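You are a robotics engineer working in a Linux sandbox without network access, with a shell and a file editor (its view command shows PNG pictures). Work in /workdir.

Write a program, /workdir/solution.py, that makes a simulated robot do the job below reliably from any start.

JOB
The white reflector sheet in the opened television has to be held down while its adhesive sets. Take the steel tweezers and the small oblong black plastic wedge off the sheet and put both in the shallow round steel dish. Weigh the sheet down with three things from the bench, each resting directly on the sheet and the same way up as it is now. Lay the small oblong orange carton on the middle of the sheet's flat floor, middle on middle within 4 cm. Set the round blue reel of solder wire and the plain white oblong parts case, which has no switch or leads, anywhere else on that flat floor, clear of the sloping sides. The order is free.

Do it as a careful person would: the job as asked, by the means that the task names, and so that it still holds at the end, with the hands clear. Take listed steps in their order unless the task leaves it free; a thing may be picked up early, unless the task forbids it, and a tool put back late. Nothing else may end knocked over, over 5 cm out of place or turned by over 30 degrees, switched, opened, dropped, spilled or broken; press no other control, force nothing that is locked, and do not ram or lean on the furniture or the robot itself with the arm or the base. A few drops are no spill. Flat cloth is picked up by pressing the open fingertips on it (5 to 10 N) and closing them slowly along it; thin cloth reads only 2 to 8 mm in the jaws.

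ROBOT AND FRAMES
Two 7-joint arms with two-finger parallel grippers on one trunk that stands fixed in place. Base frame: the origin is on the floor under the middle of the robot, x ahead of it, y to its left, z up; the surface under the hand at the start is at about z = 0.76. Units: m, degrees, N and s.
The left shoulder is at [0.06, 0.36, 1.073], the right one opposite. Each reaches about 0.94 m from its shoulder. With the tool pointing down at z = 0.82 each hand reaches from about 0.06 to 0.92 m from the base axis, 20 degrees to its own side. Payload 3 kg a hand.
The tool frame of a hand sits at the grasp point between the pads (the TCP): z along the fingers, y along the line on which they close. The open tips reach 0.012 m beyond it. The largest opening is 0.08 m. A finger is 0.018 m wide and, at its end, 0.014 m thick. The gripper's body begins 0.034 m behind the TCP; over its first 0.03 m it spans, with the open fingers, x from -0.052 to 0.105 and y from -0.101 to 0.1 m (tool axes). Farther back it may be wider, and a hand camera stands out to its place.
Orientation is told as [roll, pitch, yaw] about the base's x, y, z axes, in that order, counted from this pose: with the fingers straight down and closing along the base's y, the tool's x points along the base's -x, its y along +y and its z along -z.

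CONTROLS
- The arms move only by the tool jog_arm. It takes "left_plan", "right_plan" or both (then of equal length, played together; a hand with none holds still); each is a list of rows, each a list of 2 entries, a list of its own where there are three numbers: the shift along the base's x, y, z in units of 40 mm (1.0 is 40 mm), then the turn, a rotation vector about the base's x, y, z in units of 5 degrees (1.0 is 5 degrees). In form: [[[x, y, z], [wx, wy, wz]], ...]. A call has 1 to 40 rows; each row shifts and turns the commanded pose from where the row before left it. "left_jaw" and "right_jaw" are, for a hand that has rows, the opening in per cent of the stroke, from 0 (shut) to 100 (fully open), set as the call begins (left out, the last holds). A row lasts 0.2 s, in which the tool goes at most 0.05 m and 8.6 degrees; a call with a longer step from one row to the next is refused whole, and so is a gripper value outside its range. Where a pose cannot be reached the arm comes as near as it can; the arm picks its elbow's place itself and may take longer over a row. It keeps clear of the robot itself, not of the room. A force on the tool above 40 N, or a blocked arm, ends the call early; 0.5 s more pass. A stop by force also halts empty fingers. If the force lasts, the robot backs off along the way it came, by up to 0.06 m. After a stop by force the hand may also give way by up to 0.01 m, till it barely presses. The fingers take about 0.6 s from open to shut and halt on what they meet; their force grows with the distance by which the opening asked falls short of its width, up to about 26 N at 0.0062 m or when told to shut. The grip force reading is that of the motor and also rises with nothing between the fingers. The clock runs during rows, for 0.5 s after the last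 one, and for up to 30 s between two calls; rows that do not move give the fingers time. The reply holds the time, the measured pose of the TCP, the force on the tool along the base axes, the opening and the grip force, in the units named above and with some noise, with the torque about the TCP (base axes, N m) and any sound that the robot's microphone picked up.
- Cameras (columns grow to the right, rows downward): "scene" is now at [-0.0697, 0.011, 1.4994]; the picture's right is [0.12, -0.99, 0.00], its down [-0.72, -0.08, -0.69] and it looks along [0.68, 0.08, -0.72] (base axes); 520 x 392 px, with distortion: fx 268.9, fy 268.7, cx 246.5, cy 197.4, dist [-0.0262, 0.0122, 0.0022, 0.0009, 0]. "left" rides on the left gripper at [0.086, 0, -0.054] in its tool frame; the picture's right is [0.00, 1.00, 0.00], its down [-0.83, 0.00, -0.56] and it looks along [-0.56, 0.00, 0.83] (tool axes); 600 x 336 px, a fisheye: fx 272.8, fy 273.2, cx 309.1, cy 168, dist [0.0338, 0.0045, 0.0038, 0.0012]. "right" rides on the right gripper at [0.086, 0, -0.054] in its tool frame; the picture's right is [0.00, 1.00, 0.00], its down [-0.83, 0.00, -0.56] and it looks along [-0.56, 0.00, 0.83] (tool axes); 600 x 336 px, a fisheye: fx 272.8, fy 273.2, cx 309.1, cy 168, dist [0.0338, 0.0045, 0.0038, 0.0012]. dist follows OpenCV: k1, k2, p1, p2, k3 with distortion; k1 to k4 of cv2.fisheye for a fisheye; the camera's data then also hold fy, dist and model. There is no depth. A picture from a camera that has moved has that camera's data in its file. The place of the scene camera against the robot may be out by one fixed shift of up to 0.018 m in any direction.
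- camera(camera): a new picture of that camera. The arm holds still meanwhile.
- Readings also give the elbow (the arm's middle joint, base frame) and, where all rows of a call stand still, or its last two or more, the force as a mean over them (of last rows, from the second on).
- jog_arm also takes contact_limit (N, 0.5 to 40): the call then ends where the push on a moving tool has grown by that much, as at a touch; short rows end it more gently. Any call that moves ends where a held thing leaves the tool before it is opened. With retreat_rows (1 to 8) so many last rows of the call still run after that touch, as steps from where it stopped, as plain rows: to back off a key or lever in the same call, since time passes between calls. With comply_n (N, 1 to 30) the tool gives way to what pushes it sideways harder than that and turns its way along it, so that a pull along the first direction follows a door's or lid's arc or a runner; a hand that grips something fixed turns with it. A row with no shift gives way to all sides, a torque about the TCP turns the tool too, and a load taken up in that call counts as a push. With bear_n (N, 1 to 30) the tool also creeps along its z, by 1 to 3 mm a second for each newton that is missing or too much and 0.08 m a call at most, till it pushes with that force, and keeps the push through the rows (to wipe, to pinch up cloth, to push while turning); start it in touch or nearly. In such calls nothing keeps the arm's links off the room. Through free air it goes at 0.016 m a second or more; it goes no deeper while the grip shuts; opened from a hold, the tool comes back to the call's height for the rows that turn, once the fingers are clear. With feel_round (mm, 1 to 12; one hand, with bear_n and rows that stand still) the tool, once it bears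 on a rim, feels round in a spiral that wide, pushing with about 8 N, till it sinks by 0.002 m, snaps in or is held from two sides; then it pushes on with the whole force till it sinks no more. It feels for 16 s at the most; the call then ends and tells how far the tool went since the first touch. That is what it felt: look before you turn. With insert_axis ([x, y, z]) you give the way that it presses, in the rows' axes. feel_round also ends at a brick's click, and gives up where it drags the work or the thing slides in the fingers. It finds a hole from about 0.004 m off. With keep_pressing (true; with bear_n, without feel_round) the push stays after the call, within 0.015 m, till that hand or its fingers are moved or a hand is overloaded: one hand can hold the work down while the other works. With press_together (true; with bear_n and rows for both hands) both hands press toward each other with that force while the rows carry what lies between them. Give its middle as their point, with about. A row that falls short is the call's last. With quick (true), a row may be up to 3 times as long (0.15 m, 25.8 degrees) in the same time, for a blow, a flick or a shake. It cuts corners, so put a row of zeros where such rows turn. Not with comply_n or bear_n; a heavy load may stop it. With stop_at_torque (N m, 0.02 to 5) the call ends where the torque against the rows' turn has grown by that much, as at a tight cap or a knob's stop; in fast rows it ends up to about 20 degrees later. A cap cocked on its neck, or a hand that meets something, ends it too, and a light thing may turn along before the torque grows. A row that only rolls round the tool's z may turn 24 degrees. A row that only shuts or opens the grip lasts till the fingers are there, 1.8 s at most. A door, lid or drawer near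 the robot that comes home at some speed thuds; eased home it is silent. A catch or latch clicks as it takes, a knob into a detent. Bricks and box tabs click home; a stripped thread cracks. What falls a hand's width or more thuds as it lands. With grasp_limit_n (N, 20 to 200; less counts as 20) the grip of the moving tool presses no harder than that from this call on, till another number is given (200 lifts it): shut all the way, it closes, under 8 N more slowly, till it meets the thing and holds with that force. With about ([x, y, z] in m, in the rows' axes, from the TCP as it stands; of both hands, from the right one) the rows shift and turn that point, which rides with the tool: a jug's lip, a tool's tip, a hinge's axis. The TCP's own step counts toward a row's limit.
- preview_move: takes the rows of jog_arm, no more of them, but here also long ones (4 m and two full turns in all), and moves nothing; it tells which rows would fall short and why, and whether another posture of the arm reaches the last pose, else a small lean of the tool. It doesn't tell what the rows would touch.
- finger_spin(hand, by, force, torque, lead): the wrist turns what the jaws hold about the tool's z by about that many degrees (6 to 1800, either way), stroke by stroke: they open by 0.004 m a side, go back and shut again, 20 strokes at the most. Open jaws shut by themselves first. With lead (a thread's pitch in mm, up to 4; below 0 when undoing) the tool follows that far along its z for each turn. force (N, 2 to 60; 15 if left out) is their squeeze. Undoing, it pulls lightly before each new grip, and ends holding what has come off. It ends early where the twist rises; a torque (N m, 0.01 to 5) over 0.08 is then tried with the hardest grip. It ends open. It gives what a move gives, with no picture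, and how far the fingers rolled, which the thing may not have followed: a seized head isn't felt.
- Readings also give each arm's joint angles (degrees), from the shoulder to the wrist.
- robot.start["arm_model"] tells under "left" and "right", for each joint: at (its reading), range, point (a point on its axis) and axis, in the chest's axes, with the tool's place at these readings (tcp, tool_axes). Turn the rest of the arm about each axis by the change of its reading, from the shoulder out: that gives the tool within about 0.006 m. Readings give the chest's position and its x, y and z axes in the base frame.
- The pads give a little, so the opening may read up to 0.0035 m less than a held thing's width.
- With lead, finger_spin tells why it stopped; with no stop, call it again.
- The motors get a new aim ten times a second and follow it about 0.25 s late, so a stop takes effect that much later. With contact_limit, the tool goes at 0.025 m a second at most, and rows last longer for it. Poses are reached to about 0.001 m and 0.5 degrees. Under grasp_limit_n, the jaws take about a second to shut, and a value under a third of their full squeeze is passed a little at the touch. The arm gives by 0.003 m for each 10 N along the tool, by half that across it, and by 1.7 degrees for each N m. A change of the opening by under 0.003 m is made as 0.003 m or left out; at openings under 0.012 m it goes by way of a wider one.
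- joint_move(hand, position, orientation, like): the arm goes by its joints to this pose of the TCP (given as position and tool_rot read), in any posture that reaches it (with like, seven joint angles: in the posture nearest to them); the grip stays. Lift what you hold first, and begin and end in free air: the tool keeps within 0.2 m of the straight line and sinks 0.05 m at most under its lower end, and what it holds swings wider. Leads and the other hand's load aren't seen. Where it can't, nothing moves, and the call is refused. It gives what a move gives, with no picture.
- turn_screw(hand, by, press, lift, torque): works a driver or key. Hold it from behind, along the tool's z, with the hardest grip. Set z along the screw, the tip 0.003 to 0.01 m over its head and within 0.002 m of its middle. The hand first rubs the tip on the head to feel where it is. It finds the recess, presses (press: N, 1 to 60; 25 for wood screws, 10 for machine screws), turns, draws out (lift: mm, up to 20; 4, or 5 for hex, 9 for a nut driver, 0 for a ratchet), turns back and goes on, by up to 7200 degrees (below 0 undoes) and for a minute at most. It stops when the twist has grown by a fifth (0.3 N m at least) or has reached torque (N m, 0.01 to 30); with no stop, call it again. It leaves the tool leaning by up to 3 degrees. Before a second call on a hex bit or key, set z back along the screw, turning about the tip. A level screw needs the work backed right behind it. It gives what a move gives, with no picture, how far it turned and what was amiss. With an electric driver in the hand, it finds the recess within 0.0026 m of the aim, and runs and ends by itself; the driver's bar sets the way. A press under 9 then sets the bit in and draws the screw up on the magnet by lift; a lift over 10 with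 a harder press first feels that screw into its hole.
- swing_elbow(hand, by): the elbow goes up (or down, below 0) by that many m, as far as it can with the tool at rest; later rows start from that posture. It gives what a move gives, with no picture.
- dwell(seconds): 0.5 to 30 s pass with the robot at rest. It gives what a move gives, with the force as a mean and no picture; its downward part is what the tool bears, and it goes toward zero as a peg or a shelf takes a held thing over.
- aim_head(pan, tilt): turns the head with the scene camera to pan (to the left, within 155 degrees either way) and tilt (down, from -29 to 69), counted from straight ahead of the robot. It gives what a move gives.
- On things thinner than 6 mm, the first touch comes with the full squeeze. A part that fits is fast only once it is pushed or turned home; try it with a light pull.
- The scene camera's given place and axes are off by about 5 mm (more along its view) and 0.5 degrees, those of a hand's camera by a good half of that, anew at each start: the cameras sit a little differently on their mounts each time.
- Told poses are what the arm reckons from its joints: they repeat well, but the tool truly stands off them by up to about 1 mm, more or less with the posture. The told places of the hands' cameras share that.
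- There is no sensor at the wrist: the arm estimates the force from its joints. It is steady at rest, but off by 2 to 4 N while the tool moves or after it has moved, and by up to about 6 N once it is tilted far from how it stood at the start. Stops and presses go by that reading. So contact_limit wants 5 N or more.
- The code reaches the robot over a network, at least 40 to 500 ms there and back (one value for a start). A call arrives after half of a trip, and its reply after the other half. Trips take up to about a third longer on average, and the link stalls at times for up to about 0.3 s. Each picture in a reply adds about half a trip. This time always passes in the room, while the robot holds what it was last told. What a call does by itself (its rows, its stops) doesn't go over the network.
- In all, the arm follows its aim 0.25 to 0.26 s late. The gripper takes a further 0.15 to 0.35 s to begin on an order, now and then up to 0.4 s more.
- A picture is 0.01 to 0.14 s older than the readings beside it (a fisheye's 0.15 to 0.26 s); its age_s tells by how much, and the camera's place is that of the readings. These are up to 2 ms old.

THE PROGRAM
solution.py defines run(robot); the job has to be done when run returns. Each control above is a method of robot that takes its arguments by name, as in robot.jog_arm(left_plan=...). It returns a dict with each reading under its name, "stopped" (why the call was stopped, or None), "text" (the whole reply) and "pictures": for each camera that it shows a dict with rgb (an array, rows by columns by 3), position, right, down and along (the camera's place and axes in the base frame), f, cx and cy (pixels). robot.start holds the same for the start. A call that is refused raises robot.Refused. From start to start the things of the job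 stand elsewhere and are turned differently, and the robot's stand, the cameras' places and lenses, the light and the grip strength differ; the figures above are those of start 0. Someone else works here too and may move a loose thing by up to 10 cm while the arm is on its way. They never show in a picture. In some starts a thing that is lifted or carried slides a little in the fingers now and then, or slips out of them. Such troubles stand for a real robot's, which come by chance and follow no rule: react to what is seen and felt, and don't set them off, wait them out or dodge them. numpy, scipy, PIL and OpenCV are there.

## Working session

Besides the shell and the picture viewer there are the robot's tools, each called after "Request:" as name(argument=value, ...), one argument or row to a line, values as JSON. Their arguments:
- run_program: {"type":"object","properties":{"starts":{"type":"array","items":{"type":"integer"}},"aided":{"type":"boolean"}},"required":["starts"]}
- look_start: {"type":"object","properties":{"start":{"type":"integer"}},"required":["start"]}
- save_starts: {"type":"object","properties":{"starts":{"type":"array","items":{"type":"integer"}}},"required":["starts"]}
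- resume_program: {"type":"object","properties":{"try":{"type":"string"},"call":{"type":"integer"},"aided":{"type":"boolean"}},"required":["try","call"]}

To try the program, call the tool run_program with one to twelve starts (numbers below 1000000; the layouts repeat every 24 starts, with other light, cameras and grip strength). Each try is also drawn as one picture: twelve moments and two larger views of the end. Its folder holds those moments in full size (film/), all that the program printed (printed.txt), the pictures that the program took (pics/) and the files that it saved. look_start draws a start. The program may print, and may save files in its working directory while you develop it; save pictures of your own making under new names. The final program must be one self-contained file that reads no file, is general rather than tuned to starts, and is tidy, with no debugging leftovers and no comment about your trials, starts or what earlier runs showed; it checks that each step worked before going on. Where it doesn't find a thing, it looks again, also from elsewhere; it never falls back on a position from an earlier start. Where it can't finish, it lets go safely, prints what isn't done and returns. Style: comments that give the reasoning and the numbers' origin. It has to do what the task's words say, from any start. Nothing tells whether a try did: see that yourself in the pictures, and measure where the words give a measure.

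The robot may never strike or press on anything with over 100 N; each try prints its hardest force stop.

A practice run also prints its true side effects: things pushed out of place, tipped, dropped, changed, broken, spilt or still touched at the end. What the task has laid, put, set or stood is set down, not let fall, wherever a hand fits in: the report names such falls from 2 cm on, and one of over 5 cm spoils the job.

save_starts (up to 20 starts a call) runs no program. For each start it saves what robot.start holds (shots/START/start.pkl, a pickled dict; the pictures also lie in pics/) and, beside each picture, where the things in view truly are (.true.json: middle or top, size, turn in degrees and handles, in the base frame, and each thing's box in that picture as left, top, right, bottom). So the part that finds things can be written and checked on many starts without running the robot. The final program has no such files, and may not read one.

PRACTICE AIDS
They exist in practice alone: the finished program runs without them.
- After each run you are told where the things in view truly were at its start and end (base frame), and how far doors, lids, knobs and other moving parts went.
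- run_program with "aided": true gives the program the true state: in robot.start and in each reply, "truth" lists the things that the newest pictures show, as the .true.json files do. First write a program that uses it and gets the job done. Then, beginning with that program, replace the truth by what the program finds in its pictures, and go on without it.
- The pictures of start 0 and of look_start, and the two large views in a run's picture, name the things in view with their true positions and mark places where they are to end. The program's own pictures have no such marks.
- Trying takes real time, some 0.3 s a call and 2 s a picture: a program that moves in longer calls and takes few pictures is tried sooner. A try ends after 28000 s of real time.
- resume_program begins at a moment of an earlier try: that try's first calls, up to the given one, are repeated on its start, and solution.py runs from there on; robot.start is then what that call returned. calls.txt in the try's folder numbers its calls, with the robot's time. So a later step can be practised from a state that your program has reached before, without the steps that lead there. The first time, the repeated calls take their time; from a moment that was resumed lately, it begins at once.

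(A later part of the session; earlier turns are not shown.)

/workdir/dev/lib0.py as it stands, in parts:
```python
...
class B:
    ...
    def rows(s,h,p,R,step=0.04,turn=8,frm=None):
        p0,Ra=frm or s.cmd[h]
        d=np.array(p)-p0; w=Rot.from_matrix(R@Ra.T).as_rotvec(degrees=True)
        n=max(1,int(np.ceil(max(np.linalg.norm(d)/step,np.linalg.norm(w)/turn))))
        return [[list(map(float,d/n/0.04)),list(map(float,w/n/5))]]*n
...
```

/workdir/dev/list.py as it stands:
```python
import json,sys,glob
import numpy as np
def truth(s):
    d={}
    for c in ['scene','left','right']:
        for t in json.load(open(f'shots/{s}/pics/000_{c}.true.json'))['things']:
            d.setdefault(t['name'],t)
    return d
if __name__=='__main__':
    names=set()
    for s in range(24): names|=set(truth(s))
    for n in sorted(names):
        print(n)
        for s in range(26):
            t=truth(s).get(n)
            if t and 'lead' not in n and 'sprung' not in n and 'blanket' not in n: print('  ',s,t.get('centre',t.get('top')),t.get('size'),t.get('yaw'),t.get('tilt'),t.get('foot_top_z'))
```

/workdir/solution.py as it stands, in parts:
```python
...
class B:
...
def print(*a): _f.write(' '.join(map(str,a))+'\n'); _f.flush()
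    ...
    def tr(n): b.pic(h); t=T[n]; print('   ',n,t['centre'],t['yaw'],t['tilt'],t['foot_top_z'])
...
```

View /workdir/dev/m1.png

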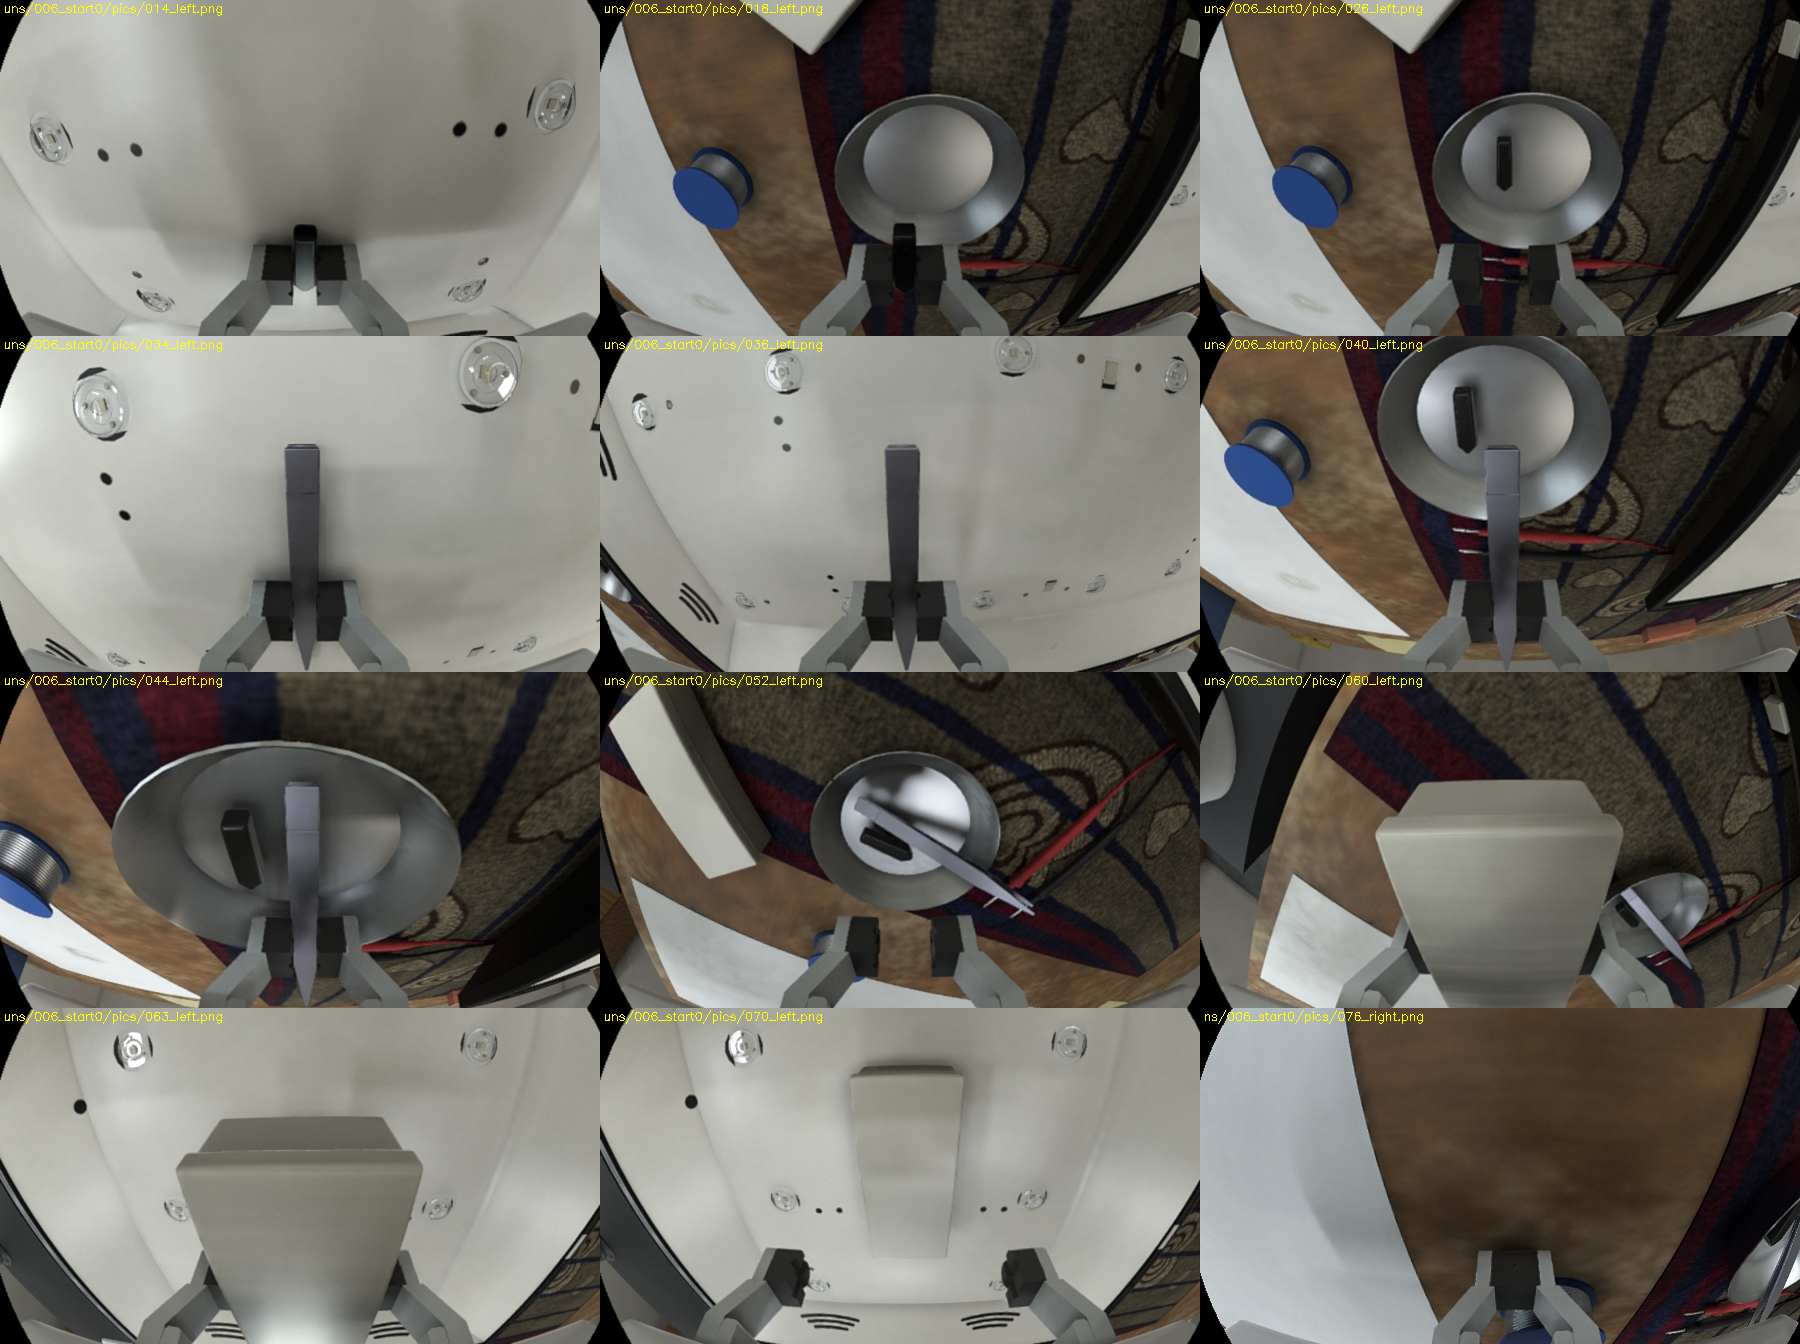

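```bash
cd /workdir
cat > dev/cam.py <<'E'
import json,cv2,numpy as np
def load(f):
    p=json.load(open(f[:-4]+'.json')); p={k:(np.array(v) if isinstance(v,list) else v) for k,v in p.items()}
    p['rgb']=cv2.imread(f)[...,::-1].copy(); return p
def project(p,P):
    d=P-p['position']; x,y,z=d@p['right'],d@p['down'],d@p['along']; k=p['dist']
    r=np.hypot(x,y)+1e-12; t=np.arctan2(r,z); s=t*(1+k[0]*t**2+k[1]*t**4+k[2]*t**6+k[3]*t**8)/r
    return p['cx']+p['f']*x*s,p['cy']+p['fy']*y*s
def ortho(p,c,hx,hy,z,res,grid=0.05):
    xs=np.arange(-hx,hx,res);ys=np.arange(-hy,hy,res)
    Y,X=np.meshgrid(ys+c[1],xs+c[0]);u,v=project(p,np.stack([X,Y,X*0+z],-1))
    im=cv2.remap(p['rgb'],u.astype('f4'),v.astype('f4'),cv2.INTER_CUBIC)[...,::-1].copy()
    for gx in np.arange(-20,21)*grid:
        for gy in np.arange(-20,21)*grid:
            cv2.circle(im,(round((gy+hy)/res),round((gx+hx)/res)),1 if (gx or gy) else 2,(0,0,255),-1)
    return im
E
cat > /tmp/a.py <<'E'
import sys; sys.path.insert(0,'dev')
from cam import *
P='runs/003_start0/pics/'
a=ortho(load(P+'005_left.png'),(0.4,0.3),0.25,0.4,0.772,0.001)[100:]
b=ortho(load(P+'005_left.png'),(0.4,0.3),0.25,0.4,0.812,0.001)[100:]
c=ortho(load(P+'007_left.png'),(0.389,0.192),0.075,0.025,0.775,0.00025,0.01)
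d=ortho(load(P+'012_left.png'),(0.398,0.081),0.075,0.025,0.777,0.00025,0.01)
e=ortho(load(P+'019_right.png'),(0.456,-0.195),0.075,0.075,0.786,0.00025,0.01)
f=ortho(load(P+'021_right.png'),(0.325,-0.223),0.075,0.075,0.791,0.00025,0.01)
cv2.imwrite('dev/m1.png',np.vstack([np.hstack([a,b]),np.hstack([c,d,e,f])]))
g=b.mean(2)
print('far',[(round((i+100)*.001-.25,3),int(g[i,305:345].mean())) for i in range(342,368,2)])
print('right',[(round(j*.001-.4,3),int(g[305:330,j].mean())) for j in range(28,60,2)])
print('left',[(round(j*.001-.4,3),int(g[305:330,j].mean())) for j in range(736,772,2)])
E
python3 /tmp/a.py
```

```text
far [(0.192, 154), (0.194, 151), (0.196, 115), (0.198, 63), (0.2, 24), (0.202, 19), (0.204, 24), (0.206, 32), (0.208, 32), (0.21, 25), (0.212, 21), (0.214, 21), (0.216, 22)]
right [(-0.372, 45), (-0.37, 45), (-0.368, 42), (-0.366, 31), (-0.364, 19), (-0.362, 17), (-0.36, 19), (-0.358, 19), (-0.356, 17), (-0.354, 16), (-0.352, 56), (-0.35, 123), (-0.348, 158), (-0.346, 160), (-0.344, 158), (-0.342, 158)]
left [(0.336, 183), (0.338, 153), (0.34, 101), (0.342, 52), (0.344, 22), (0.346, 15), (0.348, 18), (0.35, 19), (0.352, 19), (0.354, 22), (0.356, 30), (0.358, 43), (0.36, 53), (0.362, 59), (0.364, 60), (0.366, 60), (0.368, 62), (0.37, 64)]
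```

View /workdir/dev/m1.png

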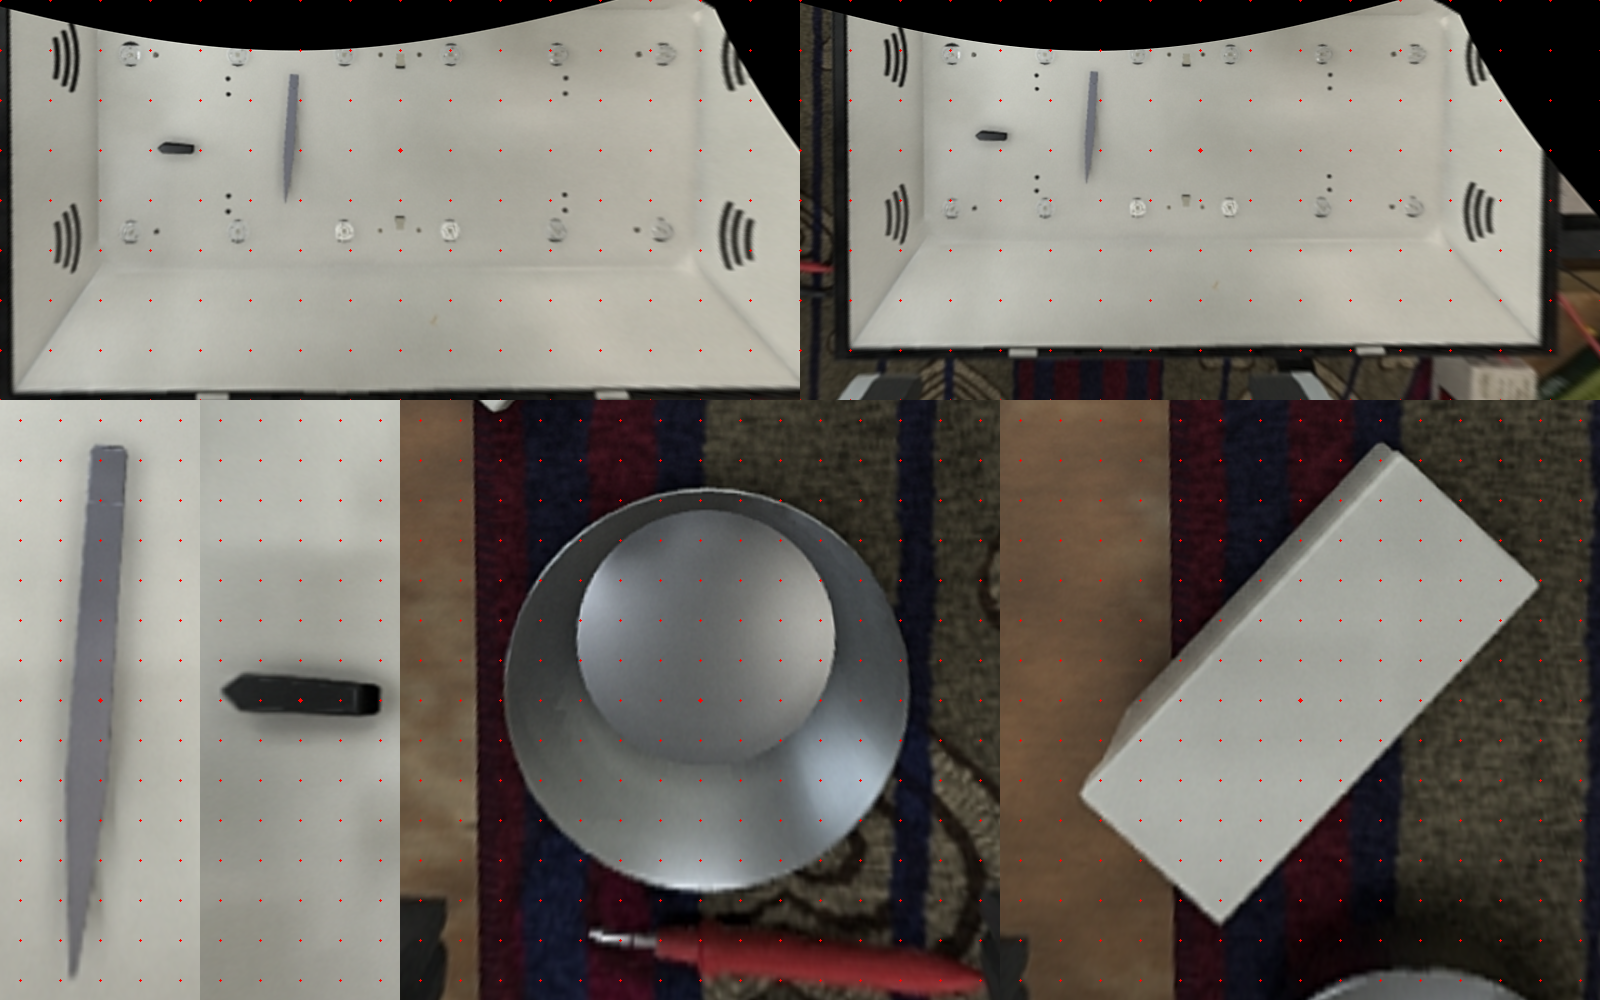

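```bash
cd /workdir; mkdir -p src; cat > src/a_model.py <<'E'
"""Clear the reflector sheet of an opened television and weigh it down.

The head camera finds the television and the hand cameras find everything
else, by fitting each thing's known outline and colour to a rectified picture.
Every thing then goes through one cycle: look from just above it, grip, carry
low, set down by touch, look again. What is not where it belongs after that
look (moved by someone, missed, slipped out) goes through the cycle anew.

Units are m, degrees and N, in the base frame. Sizes of things were measured on
the things themselves; those of the robot come from its description.
"""
from dataclasses import dataclass, field, replace
from itertools import product

import cv2
import numpy as np
from scipy.spatial.transform import Rotation

# ------------------------------------------------------------------ the bench

BENCH_Z = 0.761             # between the bare top (0.760) and the blanket (0.762)
FLOOR_Z = 0.772             # the sheet's flat floor
SHEET_EDGE_Z = 0.809        # where the sloping sides meet the black frame
FRAME_Z = 0.814             # top of that frame, the highest thing to cross
FLOOR_HALF = np.array([0.298, 0.122])   # half sizes, along and across the set
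SHEET_HALF = np.array([0.349, 0.200])
FRAME_HALF = np.array([0.364, 0.211])
# Two rows of LED lenses stand through the floor, 0.088 to each side of its
# middle. Between them a thing rests on the sheet and on nothing else.
BAND_HALF = np.array([0.280, 0.070])
FLOOR_SHIFT = 0.005         # the near side is steeper, so the floor lies this much nearer

DISH_FLOOR_Z = 0.766
DISH_FLOOR_R = 0.039
# The tweezers are longer than the dish is wide. They lie in it with the joined
# end on its floor and the points over the rim: 0.020 of rise in 0.085.
TWEEZERS_PITCH = 14.0


class Trouble(Exception):
    """A step did not work out; the text says which."""


def unit(angle):
    return np.array([np.cos(np.radians(angle)), np.sin(np.radians(angle))])


def bearing(vector):
    return float(np.degrees(np.arctan2(vector[1], vector[0])))


def norm(vector):
    return np.linalg.norm(vector, axis=-1)


def ramp(value, zero, one):
    """0 where value is at or beyond `zero`, 1 at or beyond `one`, linear between."""
    return np.clip((value - zero) / (one - zero), 0.0, 1.0)


def oblong(length, width):
    return np.array([[1, 1], [-1, 1], [-1, -1], [1, -1]]) * [length / 2, width / 2]


def disc(diameter):
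    return np.array([unit(a) for a in range(0, 360, 18)]) * diameter / 2


def pointed(half_outline):
    """A whole outline from its left half, listed from the point to the blunt end."""
    half = np.array(half_outline)
    return np.vstack([half, half[:0:-1] * [1, -1]])


#COLOURS


@dataclass(eq=False)
class Thing:
    name: str
    outline: np.ndarray     # seen from above, counter-clockwise, long axis along x
    height: float
    period: int             # the turn after which it looks the same; 0 if round
    colour: object

    @property
    def length(self):
        return float(np.ptp(self.outline[:, 0]))

    @property
    def width(self):
        return float(np.ptp(self.outline[:, 1]))


WEDGE = Thing("black wedge", pointed([[0.017, 0], [0.012, 0.005], [-0.017, 0.004]]),
              0.008, 360, black)
TWEEZERS = Thing("steel tweezers",
                 pointed([[0.0635, 0], [0.036, 0.004], [0.015, 0.005], [-0.0625, 0.0043]]),
                 0.005, 360, blued_steel)
CARTON = Thing("orange carton", oblong(0.110, 0.040), 0.026, 180, orange)
REEL = Thing("reel of solder wire", disc(0.054), 0.026, 0, blue)
CASE = Thing("white parts case", oblong(0.118, 0.049), 0.029, 180, white)
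DISH = Thing("steel dish", disc(0.103), 0.024, 0, steel)
SMALL = (WEDGE, TWEEZERS)
WEIGHTS = (CARTON, REEL, CASE)


@dataclass
class Place:
    """Where something lies: its middle and the direction of its long axis."""
    xy: np.ndarray
    yaw: float = 0.0
    score: float = 0.0      # how well the picture agreed, 0 to 1

    @property
    def axes(self):
        return np.array([unit(self.yaw), unit(self.yaw + 90)])

    def to_local(self, xy):
        return (xy - self.xy) @ self.axes.T

    def to_base(self, local):
        return self.xy + np.asarray(local) @ self.axes


class Bench:
    """What is known of the bench: the television and the things last seen."""

    def __init__(self, sheet):
        self.sheet = sheet
        self.at = {}

    @property
    def floor(self):
        across = self.sheet.axes[1]
        away = across * np.sign(across[0])
        return Place(self.sheet.xy - FLOOR_SHIFT * away, self.sheet.yaw)

    def ground(self, xy, margin=0.0):
        """Height of bench or television under xy, the walls thickened by margin."""
        local = np.abs(self.sheet.to_local(xy))
        up_the_side = ramp(local + margin, FLOOR_HALF, SHEET_HALF).max(axis=-1)
        inside = np.where(up_the_side < 1, FLOOR_Z + up_the_side * (SHEET_EDGE_Z - FLOOR_Z), FRAME_Z)
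        return np.where((local - margin < FRAME_HALF).all(axis=-1), inside, BENCH_Z)

    def gap(self, thing, xy, place=None):
        """Distance from xy to the thing's footprint, below 0 inside it."""
        local = (place or self.at[thing]).to_local(xy)
        if not thing.period:
            return norm(local) - thing.width / 2
        return (np.abs(local) - [thing.length / 2, thing.width / 2]).max(axis=-1)

    def headroom(self, points, ignore, margin=0.005):
        """Least height of the points over all that stands within margin of them.

        The margin covers what the hand cameras are off by (about 0.003).
        """
        xy = points[:, :2]
        top = self.ground(xy, 2 * margin)
        for thing, place in self.at.items():
            if thing not in ignore:
                height = self.support(thing) + thing.height
                top = np.where(self.gap(thing, xy) < margin, np.maximum(top, height), top)
        return float((points[:, 2] - top).min())

    def in_dish(self, thing):
        # The middle must be well inside the rim, or the tweezers would tip out over it.
        return (thing in SMALL and thing in self.at and DISH in self.at
                and self.gap(DISH, self.at[thing].xy) < -0.008)

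    def support(self, thing):
        return DISH_FLOOR_Z if self.in_dish(thing) else float(self.ground(self.at[thing].xy))

    def band_margin(self, thing, place):
        """How far the whole footprint keeps inside the free band of the floor."""
        return float((BAND_HALF - np.abs(self.floor.to_local(place.to_base(thing.outline)))).min())

    def is_done(self, thing):
        if thing not in self.at:
            return False
        if thing in SMALL:
            return bool(self.in_dish(thing))
        place = self.at[thing]
        off_middle = norm(place.xy - self.floor.xy)
        # The lenses begin 0.007 outside the band, which leaves 0.003 for measuring.
        if self.band_margin(thing, place) < -0.003:
            return False
        if thing is CARTON:
            return bool(off_middle < 0.025)     # 0.04 is allowed; the rest is for measuring
        return self.is_done(CARTON) or bool(self.gap(thing, self.floor.xy) > CARTON.length / 2)
E
cat > src/c_arm.py <<'E'


# ------------------------------------------------------------------- the arms

OPEN = 0.080                # the largest opening
TIP = 0.012                 # the fingertips reach this far beyond the TCP
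# Things are carried, and looked at, with the TCP at this height: a held box
# passes 0.03 over the frame, and what lies below is in the middle of the picture.
CARRY_Z = 0.860
# Upper arm and forearm span 0.720 when straight; 0.003 less keeps the elbow bent.
ARM_SPAN = 0.717
WRIST_BACK, WRIST_ASIDE = 0.207, 0.088      # from the TCP to the wrist's centre
UPRIGHT_REACH = 0.795       # from the shoulder, fingers straight down, by these figures
# Nearer to the shoulder than this the elbow is folded to its stop and has to swing out.
FOLDED_REACH = 0.32
DOWN = np.diag([-1.0, 1.0, -1.0])           # tool axes at roll = pitch = yaw = 0
STILL = [[0.0, 0.0, 0.0], [0.0, 0.0, 0.0]]


@dataclass
class Pose:
    """A pose of the TCP. Yaw counts on past 180, as the wrist's last joint does."""
    xy: np.ndarray
    z: float
    yaw: float
    # The way the fingers point off the vertical: a level direction times degrees.
    lean: np.ndarray = field(default_factory=lambda: np.zeros(2))

    @property
    def position(self):
        return np.append(self.xy, self.z)

    @property
    def turn(self):
        swing = Rotation.from_rotvec([self.lean[1], -self.lean[0], 0], degrees=True)
        return swing * Rotation.from_euler("z", self.yaw, degrees=True)

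    def to_base(self, tool_points):
        return self.position + np.asarray(tool_points) @ (self.turn.as_matrix() @ DOWN).T

    def at(self, z):
        return replace(self, z=z)

    def overhead(self):
        return Pose(self.xy, CARRY_Z, self.yaw)


def hand_points(opening):
    """Points on the hand's underside in the tool frame: (fingers, body with camera)."""
    half = opening / 2
    profile = [(half, TIP), (half + 0.007, TIP), (half + 0.014, TIP), (half + 0.027, -0.020)]
    fingers = [(x, side * y, z) for x in (-0.009, 0, 0.009) for side in (-1, 1) for y, z in profile]
    body = list(product((-0.052, -0.02, 0.01, 0.035), np.linspace(-0.101, 0.101, 17), [-0.034]))
    camera = list(product(np.linspace(0.05, 0.105, 5), (-0.02, 0, 0.02), [-0.034]))
    return np.array(fingers), np.array(body + camera)


class Arm:
    def __init__(self, robot, side):
        self.robot, self.side = robot, side
        self.sign = 1 if side == "left" else -1
        self.reply = robot.start
        shoulder = np.add(self.reply["chest position"], self.reply["arm_model"][side]["point"][0])
        self.shoulder, self.shoulder_z = shoulder[:2], shoulder[2]
        self.pose = self.measured_pose()
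        self.held = None
        self.white = None       # what its camera shows for white, once it has seen some

    @property
    def opening(self):
        return self.reply[f"{self.side}_width"]

    def measured_pose(self):
        position = np.array(self.reply[f"{self.side}_position"])
        turn = Rotation.from_euler("xyz", self.reply[f"{self.side}_tool_rot"], degrees=True)
        fingers = turn.apply([0, 0, -1])
        lean = unit(bearing(fingers)) * np.degrees(np.arccos(min(1.0, -fingers[2])))
        pose = Pose(position[:2], position[2], 0.0, lean)
        yaw = bearing((pose.turn.inv() * turn).apply([1, 0, 0]))
        # The last joint tells which of the equal angles the wrist is really wound to.
        wound = self.heading(pose.xy) + self.sign * self.reply[f"{self.side}_joint angles"][6]
        return replace(pose, yaw=yaw + 360 * round((wound - yaw) / 360))

    def heading(self, xy):
        return bearing(xy - self.shoulder)

    def radius(self, xy):
        return norm(xy - self.shoulder)

    def reach(self, z, lean):
        """How far from the shoulder the TCP gets with the fingers leaning outward."""
        cos, sin = unit(lean)
        drop = self.shoulder_z - (z + WRIST_BACK * cos - WRIST_ASIDE * sin)
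        return np.sqrt(ARM_SPAN ** 2 - drop ** 2) + WRIST_BACK * sin + WRIST_ASIDE * cos

    def wound(self, pose):
        """The pose with its yaw as near as can be to the middle of the last joint (-45)."""
        middle = self.heading(pose.xy) - self.sign * 45
        return replace(pose, yaw=pose.yaw + 360 * round((middle - pose.yaw) / 360))

    def strain(self, pose):
        """A cost for a wound pose: near 0 where it is easy, infinite out of reach."""
        radius = self.radius(pose.xy)
        twist = abs(pose.yaw - self.heading(pose.xy) + self.sign * 45)
        # The joint goes 164 each way; a swung elbow uses up to 15 of that.
        if radius > UPRIGHT_REACH or twist > 150:
            return np.inf
        return float(ramp(radius, 0.74, UPRIGHT_REACH) + 8 * ramp(radius, FOLDED_REACH, 0.2)
                     + ramp(twist, 120, 150) + twist / 600)

    def rows(self, start, end, step, turn):
        """Rows from start to end: straight, but round the shoulder, with soft ends."""
        angle = abs(end.yaw - start.yaw) + norm(end.lean - start.lean)
        count = int(np.ceil(max(norm(end.position - start.position) / step, angle / turn, 1)))
        nearest = min(self.radius(start.xy), self.radius(end.xy), FOLDED_REACH)
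        rows, last = [], start
        for part in np.append((np.arange(count) + 0.5) / count, 1.0):
            xy = start.xy + part * (end.xy - start.xy)
            xy = self.shoulder + unit(self.heading(xy)) * max(self.radius(xy), nearest)
            pose = Pose(xy, start.z + part * (end.z - start.z), start.yaw + part * (end.yaw - start.yaw),
                        start.lean + part * (end.lean - start.lean))
            spin = (pose.turn * last.turn.inv()).as_rotvec(degrees=True)
            rows.append([((pose.position - last.position) / 0.04).tolist(), (spin / 5).tolist()])
            last = pose
        return rows

    def can_follow(self, poses):
        """Ask the robot whether this chain of poses is in reach and clear of itself."""
        chain = [self.pose] + poses
        rows = [row for a, b in zip(chain, chain[1:]) for row in self.rows(a, b, 0.15, 45)]
        try:
            return "fall short" not in self.robot.preview_move(**{f"{self.side}_plan": rows})["text"]
        except self.robot.Refused:
            return False

    def play(self, rows, end, opening=None, **options):
        """Run rows that lead to end. False if the robot stopped them early."""
        if opening is not None:
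            options[f"{self.side}_jaw"] = float(np.clip(100 * opening / OPEN, 0, 100))
        for first in range(0, len(rows), 40):
            self.reply = self.robot.jog_arm(**{f"{self.side}_plan": rows[first:first + 40]}, **options)
            self.pose = self.measured_pose()
            if self.reply["stopped"]:
                return False
        # Rows add to the commanded pose, which the reading misses by about
        # 0.001: count on from the commanded one as long as the two agree.
        if self.is_at(end, 0.0025, 1.2):
            self.pose = end
        return True

    def is_at(self, pose, distance, angle):
        return (norm(self.pose.position - pose.position) < distance
                and np.degrees((self.pose.turn * pose.turn.inv()).magnitude()) < angle)

    def move(self, pose, opening=None):
        """Go through free air; more gently with a thing in the fingers."""
        step, turn = (0.028, 6.0) if self.held else (0.040, 8.0)
        for _ in range(2):      # a second go takes up what a long move fell short by
            finished = self.play(self.rows(self.pose, pose, step, turn), pose, opening)
            self.check_hold()
            if not finished:
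                raise Trouble(f"the {self.side} arm was stopped: {self.reply['stopped']}")
            if self.is_at(pose, 0.004, 2.5):
                return
        raise Trouble(f"the {self.side} arm did not get to its pose")

    def rise(self):
        if self.pose.z < CARRY_Z - 0.004:
            self.move(self.pose.at(CARRY_Z))

    def travel(self, pose, opening=None):
        self.rise()
        self.move(pose, opening)

    def park(self):
        """High up at its own side, out of the other arm's way and of the head's view."""
        pose = Pose(self.shoulder + 0.45 * unit(self.sign * 35), 1.08, self.sign * 20)
        if not self.is_at(pose, 0.01, 5):
            self.travel(pose)

    def feel_to(self, pose, force, step):
        """Move until the push on the tool has grown by force. True if it touched."""
        touched = not self.play(self.rows(self.pose, pose, step, 3.0), pose, contact_limit=force)
        self.check_hold()
        return touched

    def touch_down(self, pose, beyond=0.005, force=5):
        """Go down to a touch expected at pose. Returns how much higher it ended.

        The force reading jumps by up to 4 N as the arm sets off, so the quick
        part stops at 10 N. The last 0.006 go at 0.005 m/s: with the stop 0.25 s
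        late, that presses little more than a millimetre too far.
        """
        if not self.feel_to(pose.at(pose.z + 0.006), 10, 0.005):
            self.feel_to(pose.at(pose.z - beyond), force, 0.001)
        return self.pose.z - pose.z

    def nudge(self, up):
        pose = self.pose.at(self.pose.z + up)
        self.play(self.rows(self.pose, pose, 0.002, 3.0), pose)

    def set_jaws(self, opening):
        # Five rows and the pause after them cover 0.75 s of delay and 0.6 s of stroke.
        self.play([STILL] * 5, self.pose, opening)

    def check_hold(self):
        if self.held and (self.opening < 0.4 * self.held.width
                          or "left the" in (self.reply["stopped"] or "")):
            thing, self.held = self.held, None
            raise Slipped(thing, self.pose.xy)


class Slipped(Trouble):
    def __init__(self, thing, xy):
        super().__init__(f"the {thing.name} slipped out of the fingers")
        self.xy = xy
E
cat > src/d_plan.py <<'E'


# ------------------------------------------------------------------- planning

@dataclass
class Grip:
    pose: Pose
    opening: float
    turn: float             # of the hand against the thing's long axis
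    height: float           # of the TCP over the thing's underside
    cost: float


@dataclass
class Berth:
    """A way to set a held thing down."""
    place: Place
    pose: Pose
    short: float            # how much higher the hand has to stop to touch nothing else
    cost: float


def grip_point(thing):
    """Along the thing from its middle. The tweezers balance nearer their joined end."""
    return -0.004 if thing is TWEEZERS else 0.0


def release_opening(thing):
    """In the dish there is room for only 0.004 of play a side."""
    return thing.width + (0.008 if thing in SMALL else 0.022)


def lack_of_room(bench, pose, opening, ignore):
    """How much higher than pose the hand has to stay. Its body keeps 0.004 clear."""
    fingers, body = hand_points(opening)
    return max(0.0, -bench.headroom(pose.to_base(fingers), ignore),
               0.004 - bench.headroom(pose.to_base(body), ignore))


def grips(bench, arm, thing):
    """The ways this arm can take the thing from above, across its width, best first."""
    place, support = bench.at[thing], bench.support(thing)
    # Flat things are taken with the very tips, 0.001 over the ground; the
    # others with the pads at mid height, below the reel's upper flange.
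    height = TIP + (0.001 if thing in SMALL else 0.005)
    openings = (0.030, 0.022) if thing in SMALL else (OPEN, thing.width + 0.014)
    found = []
    for turn, opening in product(range(0, 360, 180 if thing.period else 15), openings):
        pose = arm.wound(Pose(place.to_base([grip_point(thing), 0]), support + height, place.yaw + turn))
        short = lack_of_room(bench, pose, opening, [thing])
        cost = arm.strain(pose) + 200 * short + (0.5 if opening != openings[0] else 0)
        # Fingers that stay more than 0.010 higher would hold too little of a box.
        rise = 0.0 if thing in SMALL else min(short, 0.010)
        if np.isfinite(cost):
            found.append(Grip(pose.at(pose.z + rise), opening, turn, height + rise, cost))
    return sorted(found, key=lambda grip: grip.cost)


def dish_berths(bench, thing, grip):
    """The wedge goes a little to one side, so that the tweezers find room beside it."""
    for yaw in range(0, 360, 10):
        frame = Place(bench.at[DISH].xy, yaw)
        if thing is WEDGE:
            # Opened fingers span 0.023 each way: 0.011 aside leaves 0.005 to the wall.
            for aside in (-0.011, 0.011):
                place = Place(frame.to_base([0, aside]), yaw)
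                yield place, Pose(place.xy, DISH_FLOOR_Z + grip.height, yaw + grip.turn), 0.0
            continue
        cos, sin = unit(TWEEZERS_PITCH)
        along, up = np.append(cos * unit(yaw), sin), np.append(-sin * unit(yaw), cos)
        for aside in (-0.008, -0.004, 0.0, 0.004, 0.008):
            butt = np.append(frame.to_base([0.005 - DISH_FLOOR_R, aside]), DISH_FLOOR_Z)
            tcp = butt + along * (thing.length / 2 + grip_point(thing)) + up * grip.height
            spine = butt + np.outer(np.linspace(0, thing.length, 26), along)
            crowding = sum(bench.headroom(spine, [thing, DISH], m) < 0 for m in (0.004, 0.007, 0.010))
            yield (Place((butt + along * thing.length / 2)[:2], yaw),
                   Pose(tcp[:2], tcp[2], yaw + grip.turn, TWEEZERS_PITCH * unit(yaw)),
                   0.7 * crowding + 30 * abs(aside))


def floor_berths(bench, thing, grip):
    """Places on the line between the lens rows, cheaper the more room they leave.

    For a thing that belongs elsewhere they are a halfway stop, where the other
    arm can take it over.
    """
    floor = bench.floor
    others = [(other, place) for other, place in bench.at.items() if other is not thing]
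    if thing is not CARTON and not bench.is_done(CARTON):
        others.append((CARTON, floor))
    rim = np.vstack([edge_points(thing.outline, 0.02, 2)[0].reshape(-1, 2), [0, 0]])
    for along, turn in product(np.linspace(-0.24, 0.24, 49), range(0, 360, 90)):
        place = Place(floor.to_base([along, 0]), floor.yaw + turn)
        room = min([bench.band_margin(thing, place)]
                   + [bench.gap(other, place.to_base(rim), at).min() for other, at in others])
        if room < 0.005:
            continue
        cost = 4 * float(ramp(room, 0.04, 0.0))
        if thing is CARTON:
            cost += 0 if abs(along) < 0.005 else 20 + 50 * abs(along)
        elif thing in SMALL:
            cost += 40 + 10 * norm(place.xy - bench.at.get(DISH, floor).xy)
        else:
            cost += 0.25 - abs(along)       # outer places first: they leave room for the next
        yaw = place.yaw + (grip.turn if thing.period else 0)
        yield place, Pose(place.to_base([grip_point(thing), 0]), FLOOR_Z + grip.height, yaw), cost


def berths(bench, arm, thing, grip, blocked=()):
    """The ways this arm can set the thing down from that grip, best first."""
    options = list(floor_berths(bench, thing, grip))
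    if thing in SMALL and DISH in bench.at:
        options += dish_berths(bench, thing, grip)
    found = []
    for place, pose, cost in options:
        pose = arm.wound(pose)
        cost += arm.strain(pose) + abs(pose.yaw - grip.pose.yaw) / 400
        if np.isfinite(cost) and all(norm(place.xy - xy) > 0.07 for xy in blocked):
            short = lack_of_room(bench, pose, release_opening(thing), [thing, DISH])
            found.append(Berth(place, pose, short, cost + 400 * short))
    return sorted(found, key=lambda berth: berth.cost)


def transfers(bench, arms, thing):
    """All (arm, grip, berth) that would move the thing, best first."""
    found = []
    for arm in arms:
        for grip in grips(bench, arm, thing)[:4]:
            found += [(arm, grip, berth) for berth in varied(berths(bench, arm, thing, grip))]
    return sorted(found, key=lambda way: way[1].cost + way[2].cost)


def varied(sorted_berths, count=4):
    """The best few that differ enough for one to work where another does not."""
    chosen = []
    for berth in sorted_berths:
        if all(norm(berth.pose.xy - c.pose.xy) > 0.08 or abs(berth.pose.yaw - c.pose.yaw) > 35
               for c in chosen):
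            chosen.append(berth)
            if len(chosen) == count:
                break
    return chosen


def drag_goal(bench, arm, thing):
    """The nearest free place where the arm can take the thing from straight above."""
    place = bench.at[thing]
    rim = place.to_base(edge_points(thing.outline, 0.02, 2)[0].reshape(-1, 2))
    inward = arm.heading(place.xy) + 180
    for distance, swerve in product(np.arange(0.02, 0.25, 0.005), (0, 15, -15, 30, -30, 45, -45, 60, -60)):
        shift = distance * unit(inward + swerve)
        if arm.radius(place.xy + shift) < UPRIGHT_REACH - 0.02:
            swept = np.vstack([rim + part * shift for part in (0.5, 0.75, 1.0)])
            swept = np.column_stack([swept, np.full(len(swept), bench.support(thing) + 0.003)])
            if bench.headroom(swept, [thing], 0.008) > 0:
                return place.xy + shift
    return None
E
cat > src/e_job.py <<'E'


# -------------------------------------------------------------------- the job

class Job:
    def __init__(self, robot):
        self.robot = robot
        self.arms = [Arm(robot, "left"), Arm(robot, "right")]
        self.bench = None

    # ---- looking

    def take_turn(self, arm):
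        """Only one arm works at a time; the other waits at its side."""
        for other in self.arms:
            if other is not arm:
                other.park()

    def snap(self, arm):
        # The arm lags 0.25 s and the picture is as old again: stand still first.
        arm.play([STILL] * 2, arm.pose)
        arm.check_hold()
        picture = Picture(self.robot.camera(camera=arm.side)["pictures"][arm.side], arm.white)
        picture.hide_hand(arm.measured_pose(), arm.opening)
        return picture

    def view_from_above(self, xy, z=1.05, swing=0):
        """A wide picture of the bench round xy, by the hand on that side."""
        arm = min(self.arms, key=lambda a: a.radius(xy))
        self.take_turn(arm)
        heading = arm.heading(xy)
        radius = np.clip(arm.radius(xy), 0.36, 0.68)
        # The camera looks 34 degrees ahead of the fingers. Leaning them back
        # turns it downward, where there is no need to look farther out.
        back = 24 * float(ramp(arm.radius(xy), 0.70, 0.55))
        yaw = 0.4 * heading + swing
        arm.travel(arm.wound(Pose(arm.shoulder + radius * unit(heading), z, yaw, -back * unit(yaw))), OPEN)
        return arm, self.snap(arm)

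    def find_television(self):
        for arm in self.arms:
            arm.park()
        for pan in (0, 30, -30, 60, -60):
            self.robot.aim_head(pan=pan, tilt=50)
            rough = find_sheet(Picture(self.robot.camera(camera="scene")["pictures"]["scene"]))
            if rough:
                # The head camera may be 0.03 off; a hand's is good to about 0.005 from there.
                arm, picture = self.view_from_above(rough.xy, 1.08)
                sheet = fit_sheet(picture, rough)
                if sheet:
                    arm.white = picture.white
                    self.bench = Bench(sheet)
                    return picture
        raise Trouble("the television was not found")

    def lookouts(self):
        """Four places whose views cover the bench in reach, then more between and beside them."""
        first = [(0.42, 0.27), (0.80, 0.22), (0.42, -0.27), (0.80, -0.22)]
        more = [(0.45, -0.60), (0.70, -0.55), (0.45, -0.02), (0.75, 0.02), (0.70, 0.55), (0.45, 0.60)]
        return np.array(first), np.array(more)

    def survey(self, things, pictures=()):
        """Look over the bench and keep, for each thing, the place that fits best."""
        best = {}

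        def scan(picture, wanted):
            for thing in wanted:
                place = self.spot(picture, thing, picture.aim(BENCH_Z), 0.40)
                if place and (thing not in best or place.score > best[thing].score):
                    best[thing] = place

        for picture in pictures:
            scan(picture, things)
        for lookouts in self.lookouts():
            wanted = things if lookouts is None else [t for t in things if t not in best or len(lookouts) == 4]
            for xy in lookouts if wanted else ():
                arm, picture = self.view_from_above(xy)
                if arm.white is None:
                    arm.white = picture.white
                scan(picture, wanted)
        self.bench.at.update(best)

    def spot(self, picture, thing, xy, radius):
        """Where the picture shows the thing within radius of xy, or None."""
        bench = self.bench
        if thing is TWEEZERS and bench.in_dish(thing):
            slope = np.tan(np.radians(TWEEZERS_PITCH)) * unit(bench.at[thing].yaw)
            butt = bench.at[thing].to_base([-thing.length / 2, 0])
            place = find_thing(picture, thing, bench.at[thing].xy, 0.03,
                               lambda p: DISH_FLOOR_Z + (p - butt) @ slope)
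            if place:
                return place
        return find_thing(picture, thing, xy, radius, bench.ground)

    def update(self, picture, thing, radius=0.13):
        """Look for the thing round its last place: someone may have moved it by 0.10."""
        bench = self.bench
        place = self.spot(picture, thing, bench.at[thing].xy, radius)
        if place:
            if thing is DISH:       # what lies in the dish goes along with it
                for small in filter(bench.in_dish, SMALL):
                    bench.at[small].xy = bench.at[small].xy + place.xy - bench.at[DISH].xy
            bench.at[thing] = place
        return place is not None

    def search(self, thing):
        """Find a thing again: from above its last place, then all over the bench."""
        if thing in self.bench.at:
            for z, swing in ((0.95, 0), (0.93, -50), (0.99, 50)):
                if self.update(self.view_from_above(self.bench.at[thing].xy, z, swing)[1], thing, 0.20):
                    return
            del self.bench.at[thing]
        self.survey([thing])
        if thing not in self.bench.at:
            raise Trouble(f"the {thing.name} was not found")

    # ---- handling

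    def draw_nearer(self, thing):
        """Slide a box that lies beyond upright reach nearer, with the fingertips on its top.

        Leaning the fingers outward gains up to 0.11 of reach. The hand is turned
        so that its camera is on the upper side, clear of the bench.
        """
        bench = self.bench
        if thing in SMALL:
            raise Trouble(f"the {thing.name} is out of reach")
        xy = bench.at[thing].xy
        # An arm that also reaches the floor's middle saves handing the thing over.
        arm = min(self.arms, key=lambda a: a.radius(xy)
                  - (0.1 if a.radius(bench.floor.xy) < UPRIGHT_REACH and a.radius(xy) < 0.88 else 0))
        self.take_turn(arm)
        heading = arm.heading(xy)
        arm.travel(Pose(arm.shoulder + 0.785 * unit(heading), 0.90, heading, 10 * unit(heading)), OPEN)
        if not self.update(self.snap(arm), thing):
            self.search(thing)
            return
        place = bench.at[thing]
        if arm.radius(place.xy) < UPRIGHT_REACH:
            return
        goal = drag_goal(bench, arm, thing)
        if goal is None:
            raise Trouble(f"there is no room to slide the {thing.name} into reach")
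        top = bench.support(thing) + thing.height
        # Beyond 46 degrees the forearm would come down to the television's frame.
        lean = next((a for a in range(10, 46, 2) if arm.reach(top + 0.015, a) > arm.radius(place.xy) + 0.008), 46)
        spots = place.to_base(list(product(np.linspace(-1, 1, 31) * (thing.length / 2 - 0.010),
                                           np.linspace(-1, 1, 15) * (thing.width / 2 - 0.006))))
        spots = spots[arm.radius(spots) < arm.reach(top + 0.015, lean) + 0.002]
        if not len(spots):
            raise Trouble(f"the {thing.name} is out of reach")
        spot = spots[norm(spots - place.xy).argmin()]
        shift = goal - place.xy
        if abs(place.to_local(spot)[1]) > 0.005:
            # Pulled far by its edge a box would roll over: fetch it a little, then press anew.
            shift *= min(1.0, 0.02 / norm(shift))
        heading = arm.heading(spot)
        press = arm.wound(Pose(spot, top, heading + 180, lean * unit(heading)))
        tcp = 2 * press.position - press.to_base([-0.009, 0, TIP])     # the tips' lower edge on the spot
        press = replace(press, xy=tcp[:2], z=tcp[2])
        arm.move(replace(arm.pose, yaw=press.yaw), 0.0)
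        arm.move(press.at(press.z + 0.03))
        if abs(arm.touch_down(press, force=7)) < 0.0045:
            arm.nudge(-0.0012)      # about 5 N more, so that the pads keep their hold
            arm.feel_to(replace(arm.pose, xy=arm.pose.xy + shift), 18, 0.005)
        arm.rise()
        arm.move(Pose(arm.shoulder + 0.74 * unit(heading), 0.90, press.yaw))
        self.search(thing)

    def choose(self, thing):
        """The best transfer that the robot says it can follow, or None."""
        for arm, grip, berth in transfers(self.bench, self.arms, thing)[:16]:
            self.take_turn(arm)
            arm.rise()
            above = grip.pose.overhead()
            if arm.can_follow([above, grip.pose, above, berth.pose.overhead(), berth.pose]):
                return arm, grip
        return None

    def approach(self, thing):
        """Bring a hand over the thing, until a look from there finds it unmoved."""
        bench = self.bench
        if thing not in bench.at:
            self.search(thing)
        for _ in range(8):
            before = bench.at[thing]
            if all(arm.radius(before.xy) > UPRIGHT_REACH for arm in self.arms):
                self.draw_nearer(thing)
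                continue
            way = self.choose(thing)
            if way is None:
                raise Trouble(f"no hand can get at the {thing.name}")
            arm, grip = way
            arm.travel(grip.pose.overhead(), OPEN)
            if not self.update(self.snap(arm), thing):
                self.search(thing)
            elif norm(bench.at[thing].xy - before.xy) < 0.02:
                for fresh in grips(bench, arm, thing):
                    if abs(fresh.pose.yaw - grip.pose.yaw) < 25:
                        return arm, fresh
        raise Trouble(f"the {thing.name} was never where the last look had shown it")

    def pick(self, arm, thing, grip):
        arm.move(grip.pose.at(max(grip.pose.z + 0.045, FRAME_Z + 0.01)), grip.opening)
        if thing in SMALL:
            # The tweezers' lower leg is 0.002 thick: feel for the ground, then
            # come just off it, so that the shutting tips don't pinch the sheet.
            early = arm.touch_down(grip.pose)
            arm.nudge(0.0012)
        else:
            arm.feel_to(grip.pose, 10, 0.005)
            early = arm.pose.z - grip.pose.z
        if early > 0.007:
            raise Trouble(f"the fingers met something on their way down to the {thing.name}")
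        arm.set_jaws(0.0)
        # The reading may be 0.0035 under the width; on the reel's wire it is 0.008 under.
        if not max(0.004, thing.width - 0.012) < arm.opening < thing.width + 0.005:
            arm.set_jaws(grip.opening)
            raise Trouble(f"the fingers did not shut on the {thing.name}")
        arm.held = thing
        arm.rise()

    def carry(self, arm, thing, grip, blocked):
        """Bring the held thing over its berth. The dish gets a fresh look from there."""
        bench = self.bench
        for _ in range(5):
            berth = next((b for b in varied(berths(bench, arm, thing, grip, blocked), 10)
                          if arm.can_follow([b.pose.overhead(), b.pose])), None)
            if berth is None:
                break
            arm.travel(berth.pose.overhead())
            if DISH not in bench.at or bench.gap(DISH, berth.place.xy) > 0:
                return berth
            before = bench.at[DISH].xy
            if not self.update(self.snap(arm), DISH):
                arm.move(Pose(arm.pose.xy, 0.96, arm.pose.yaw, -15 * unit(arm.pose.yaw)))
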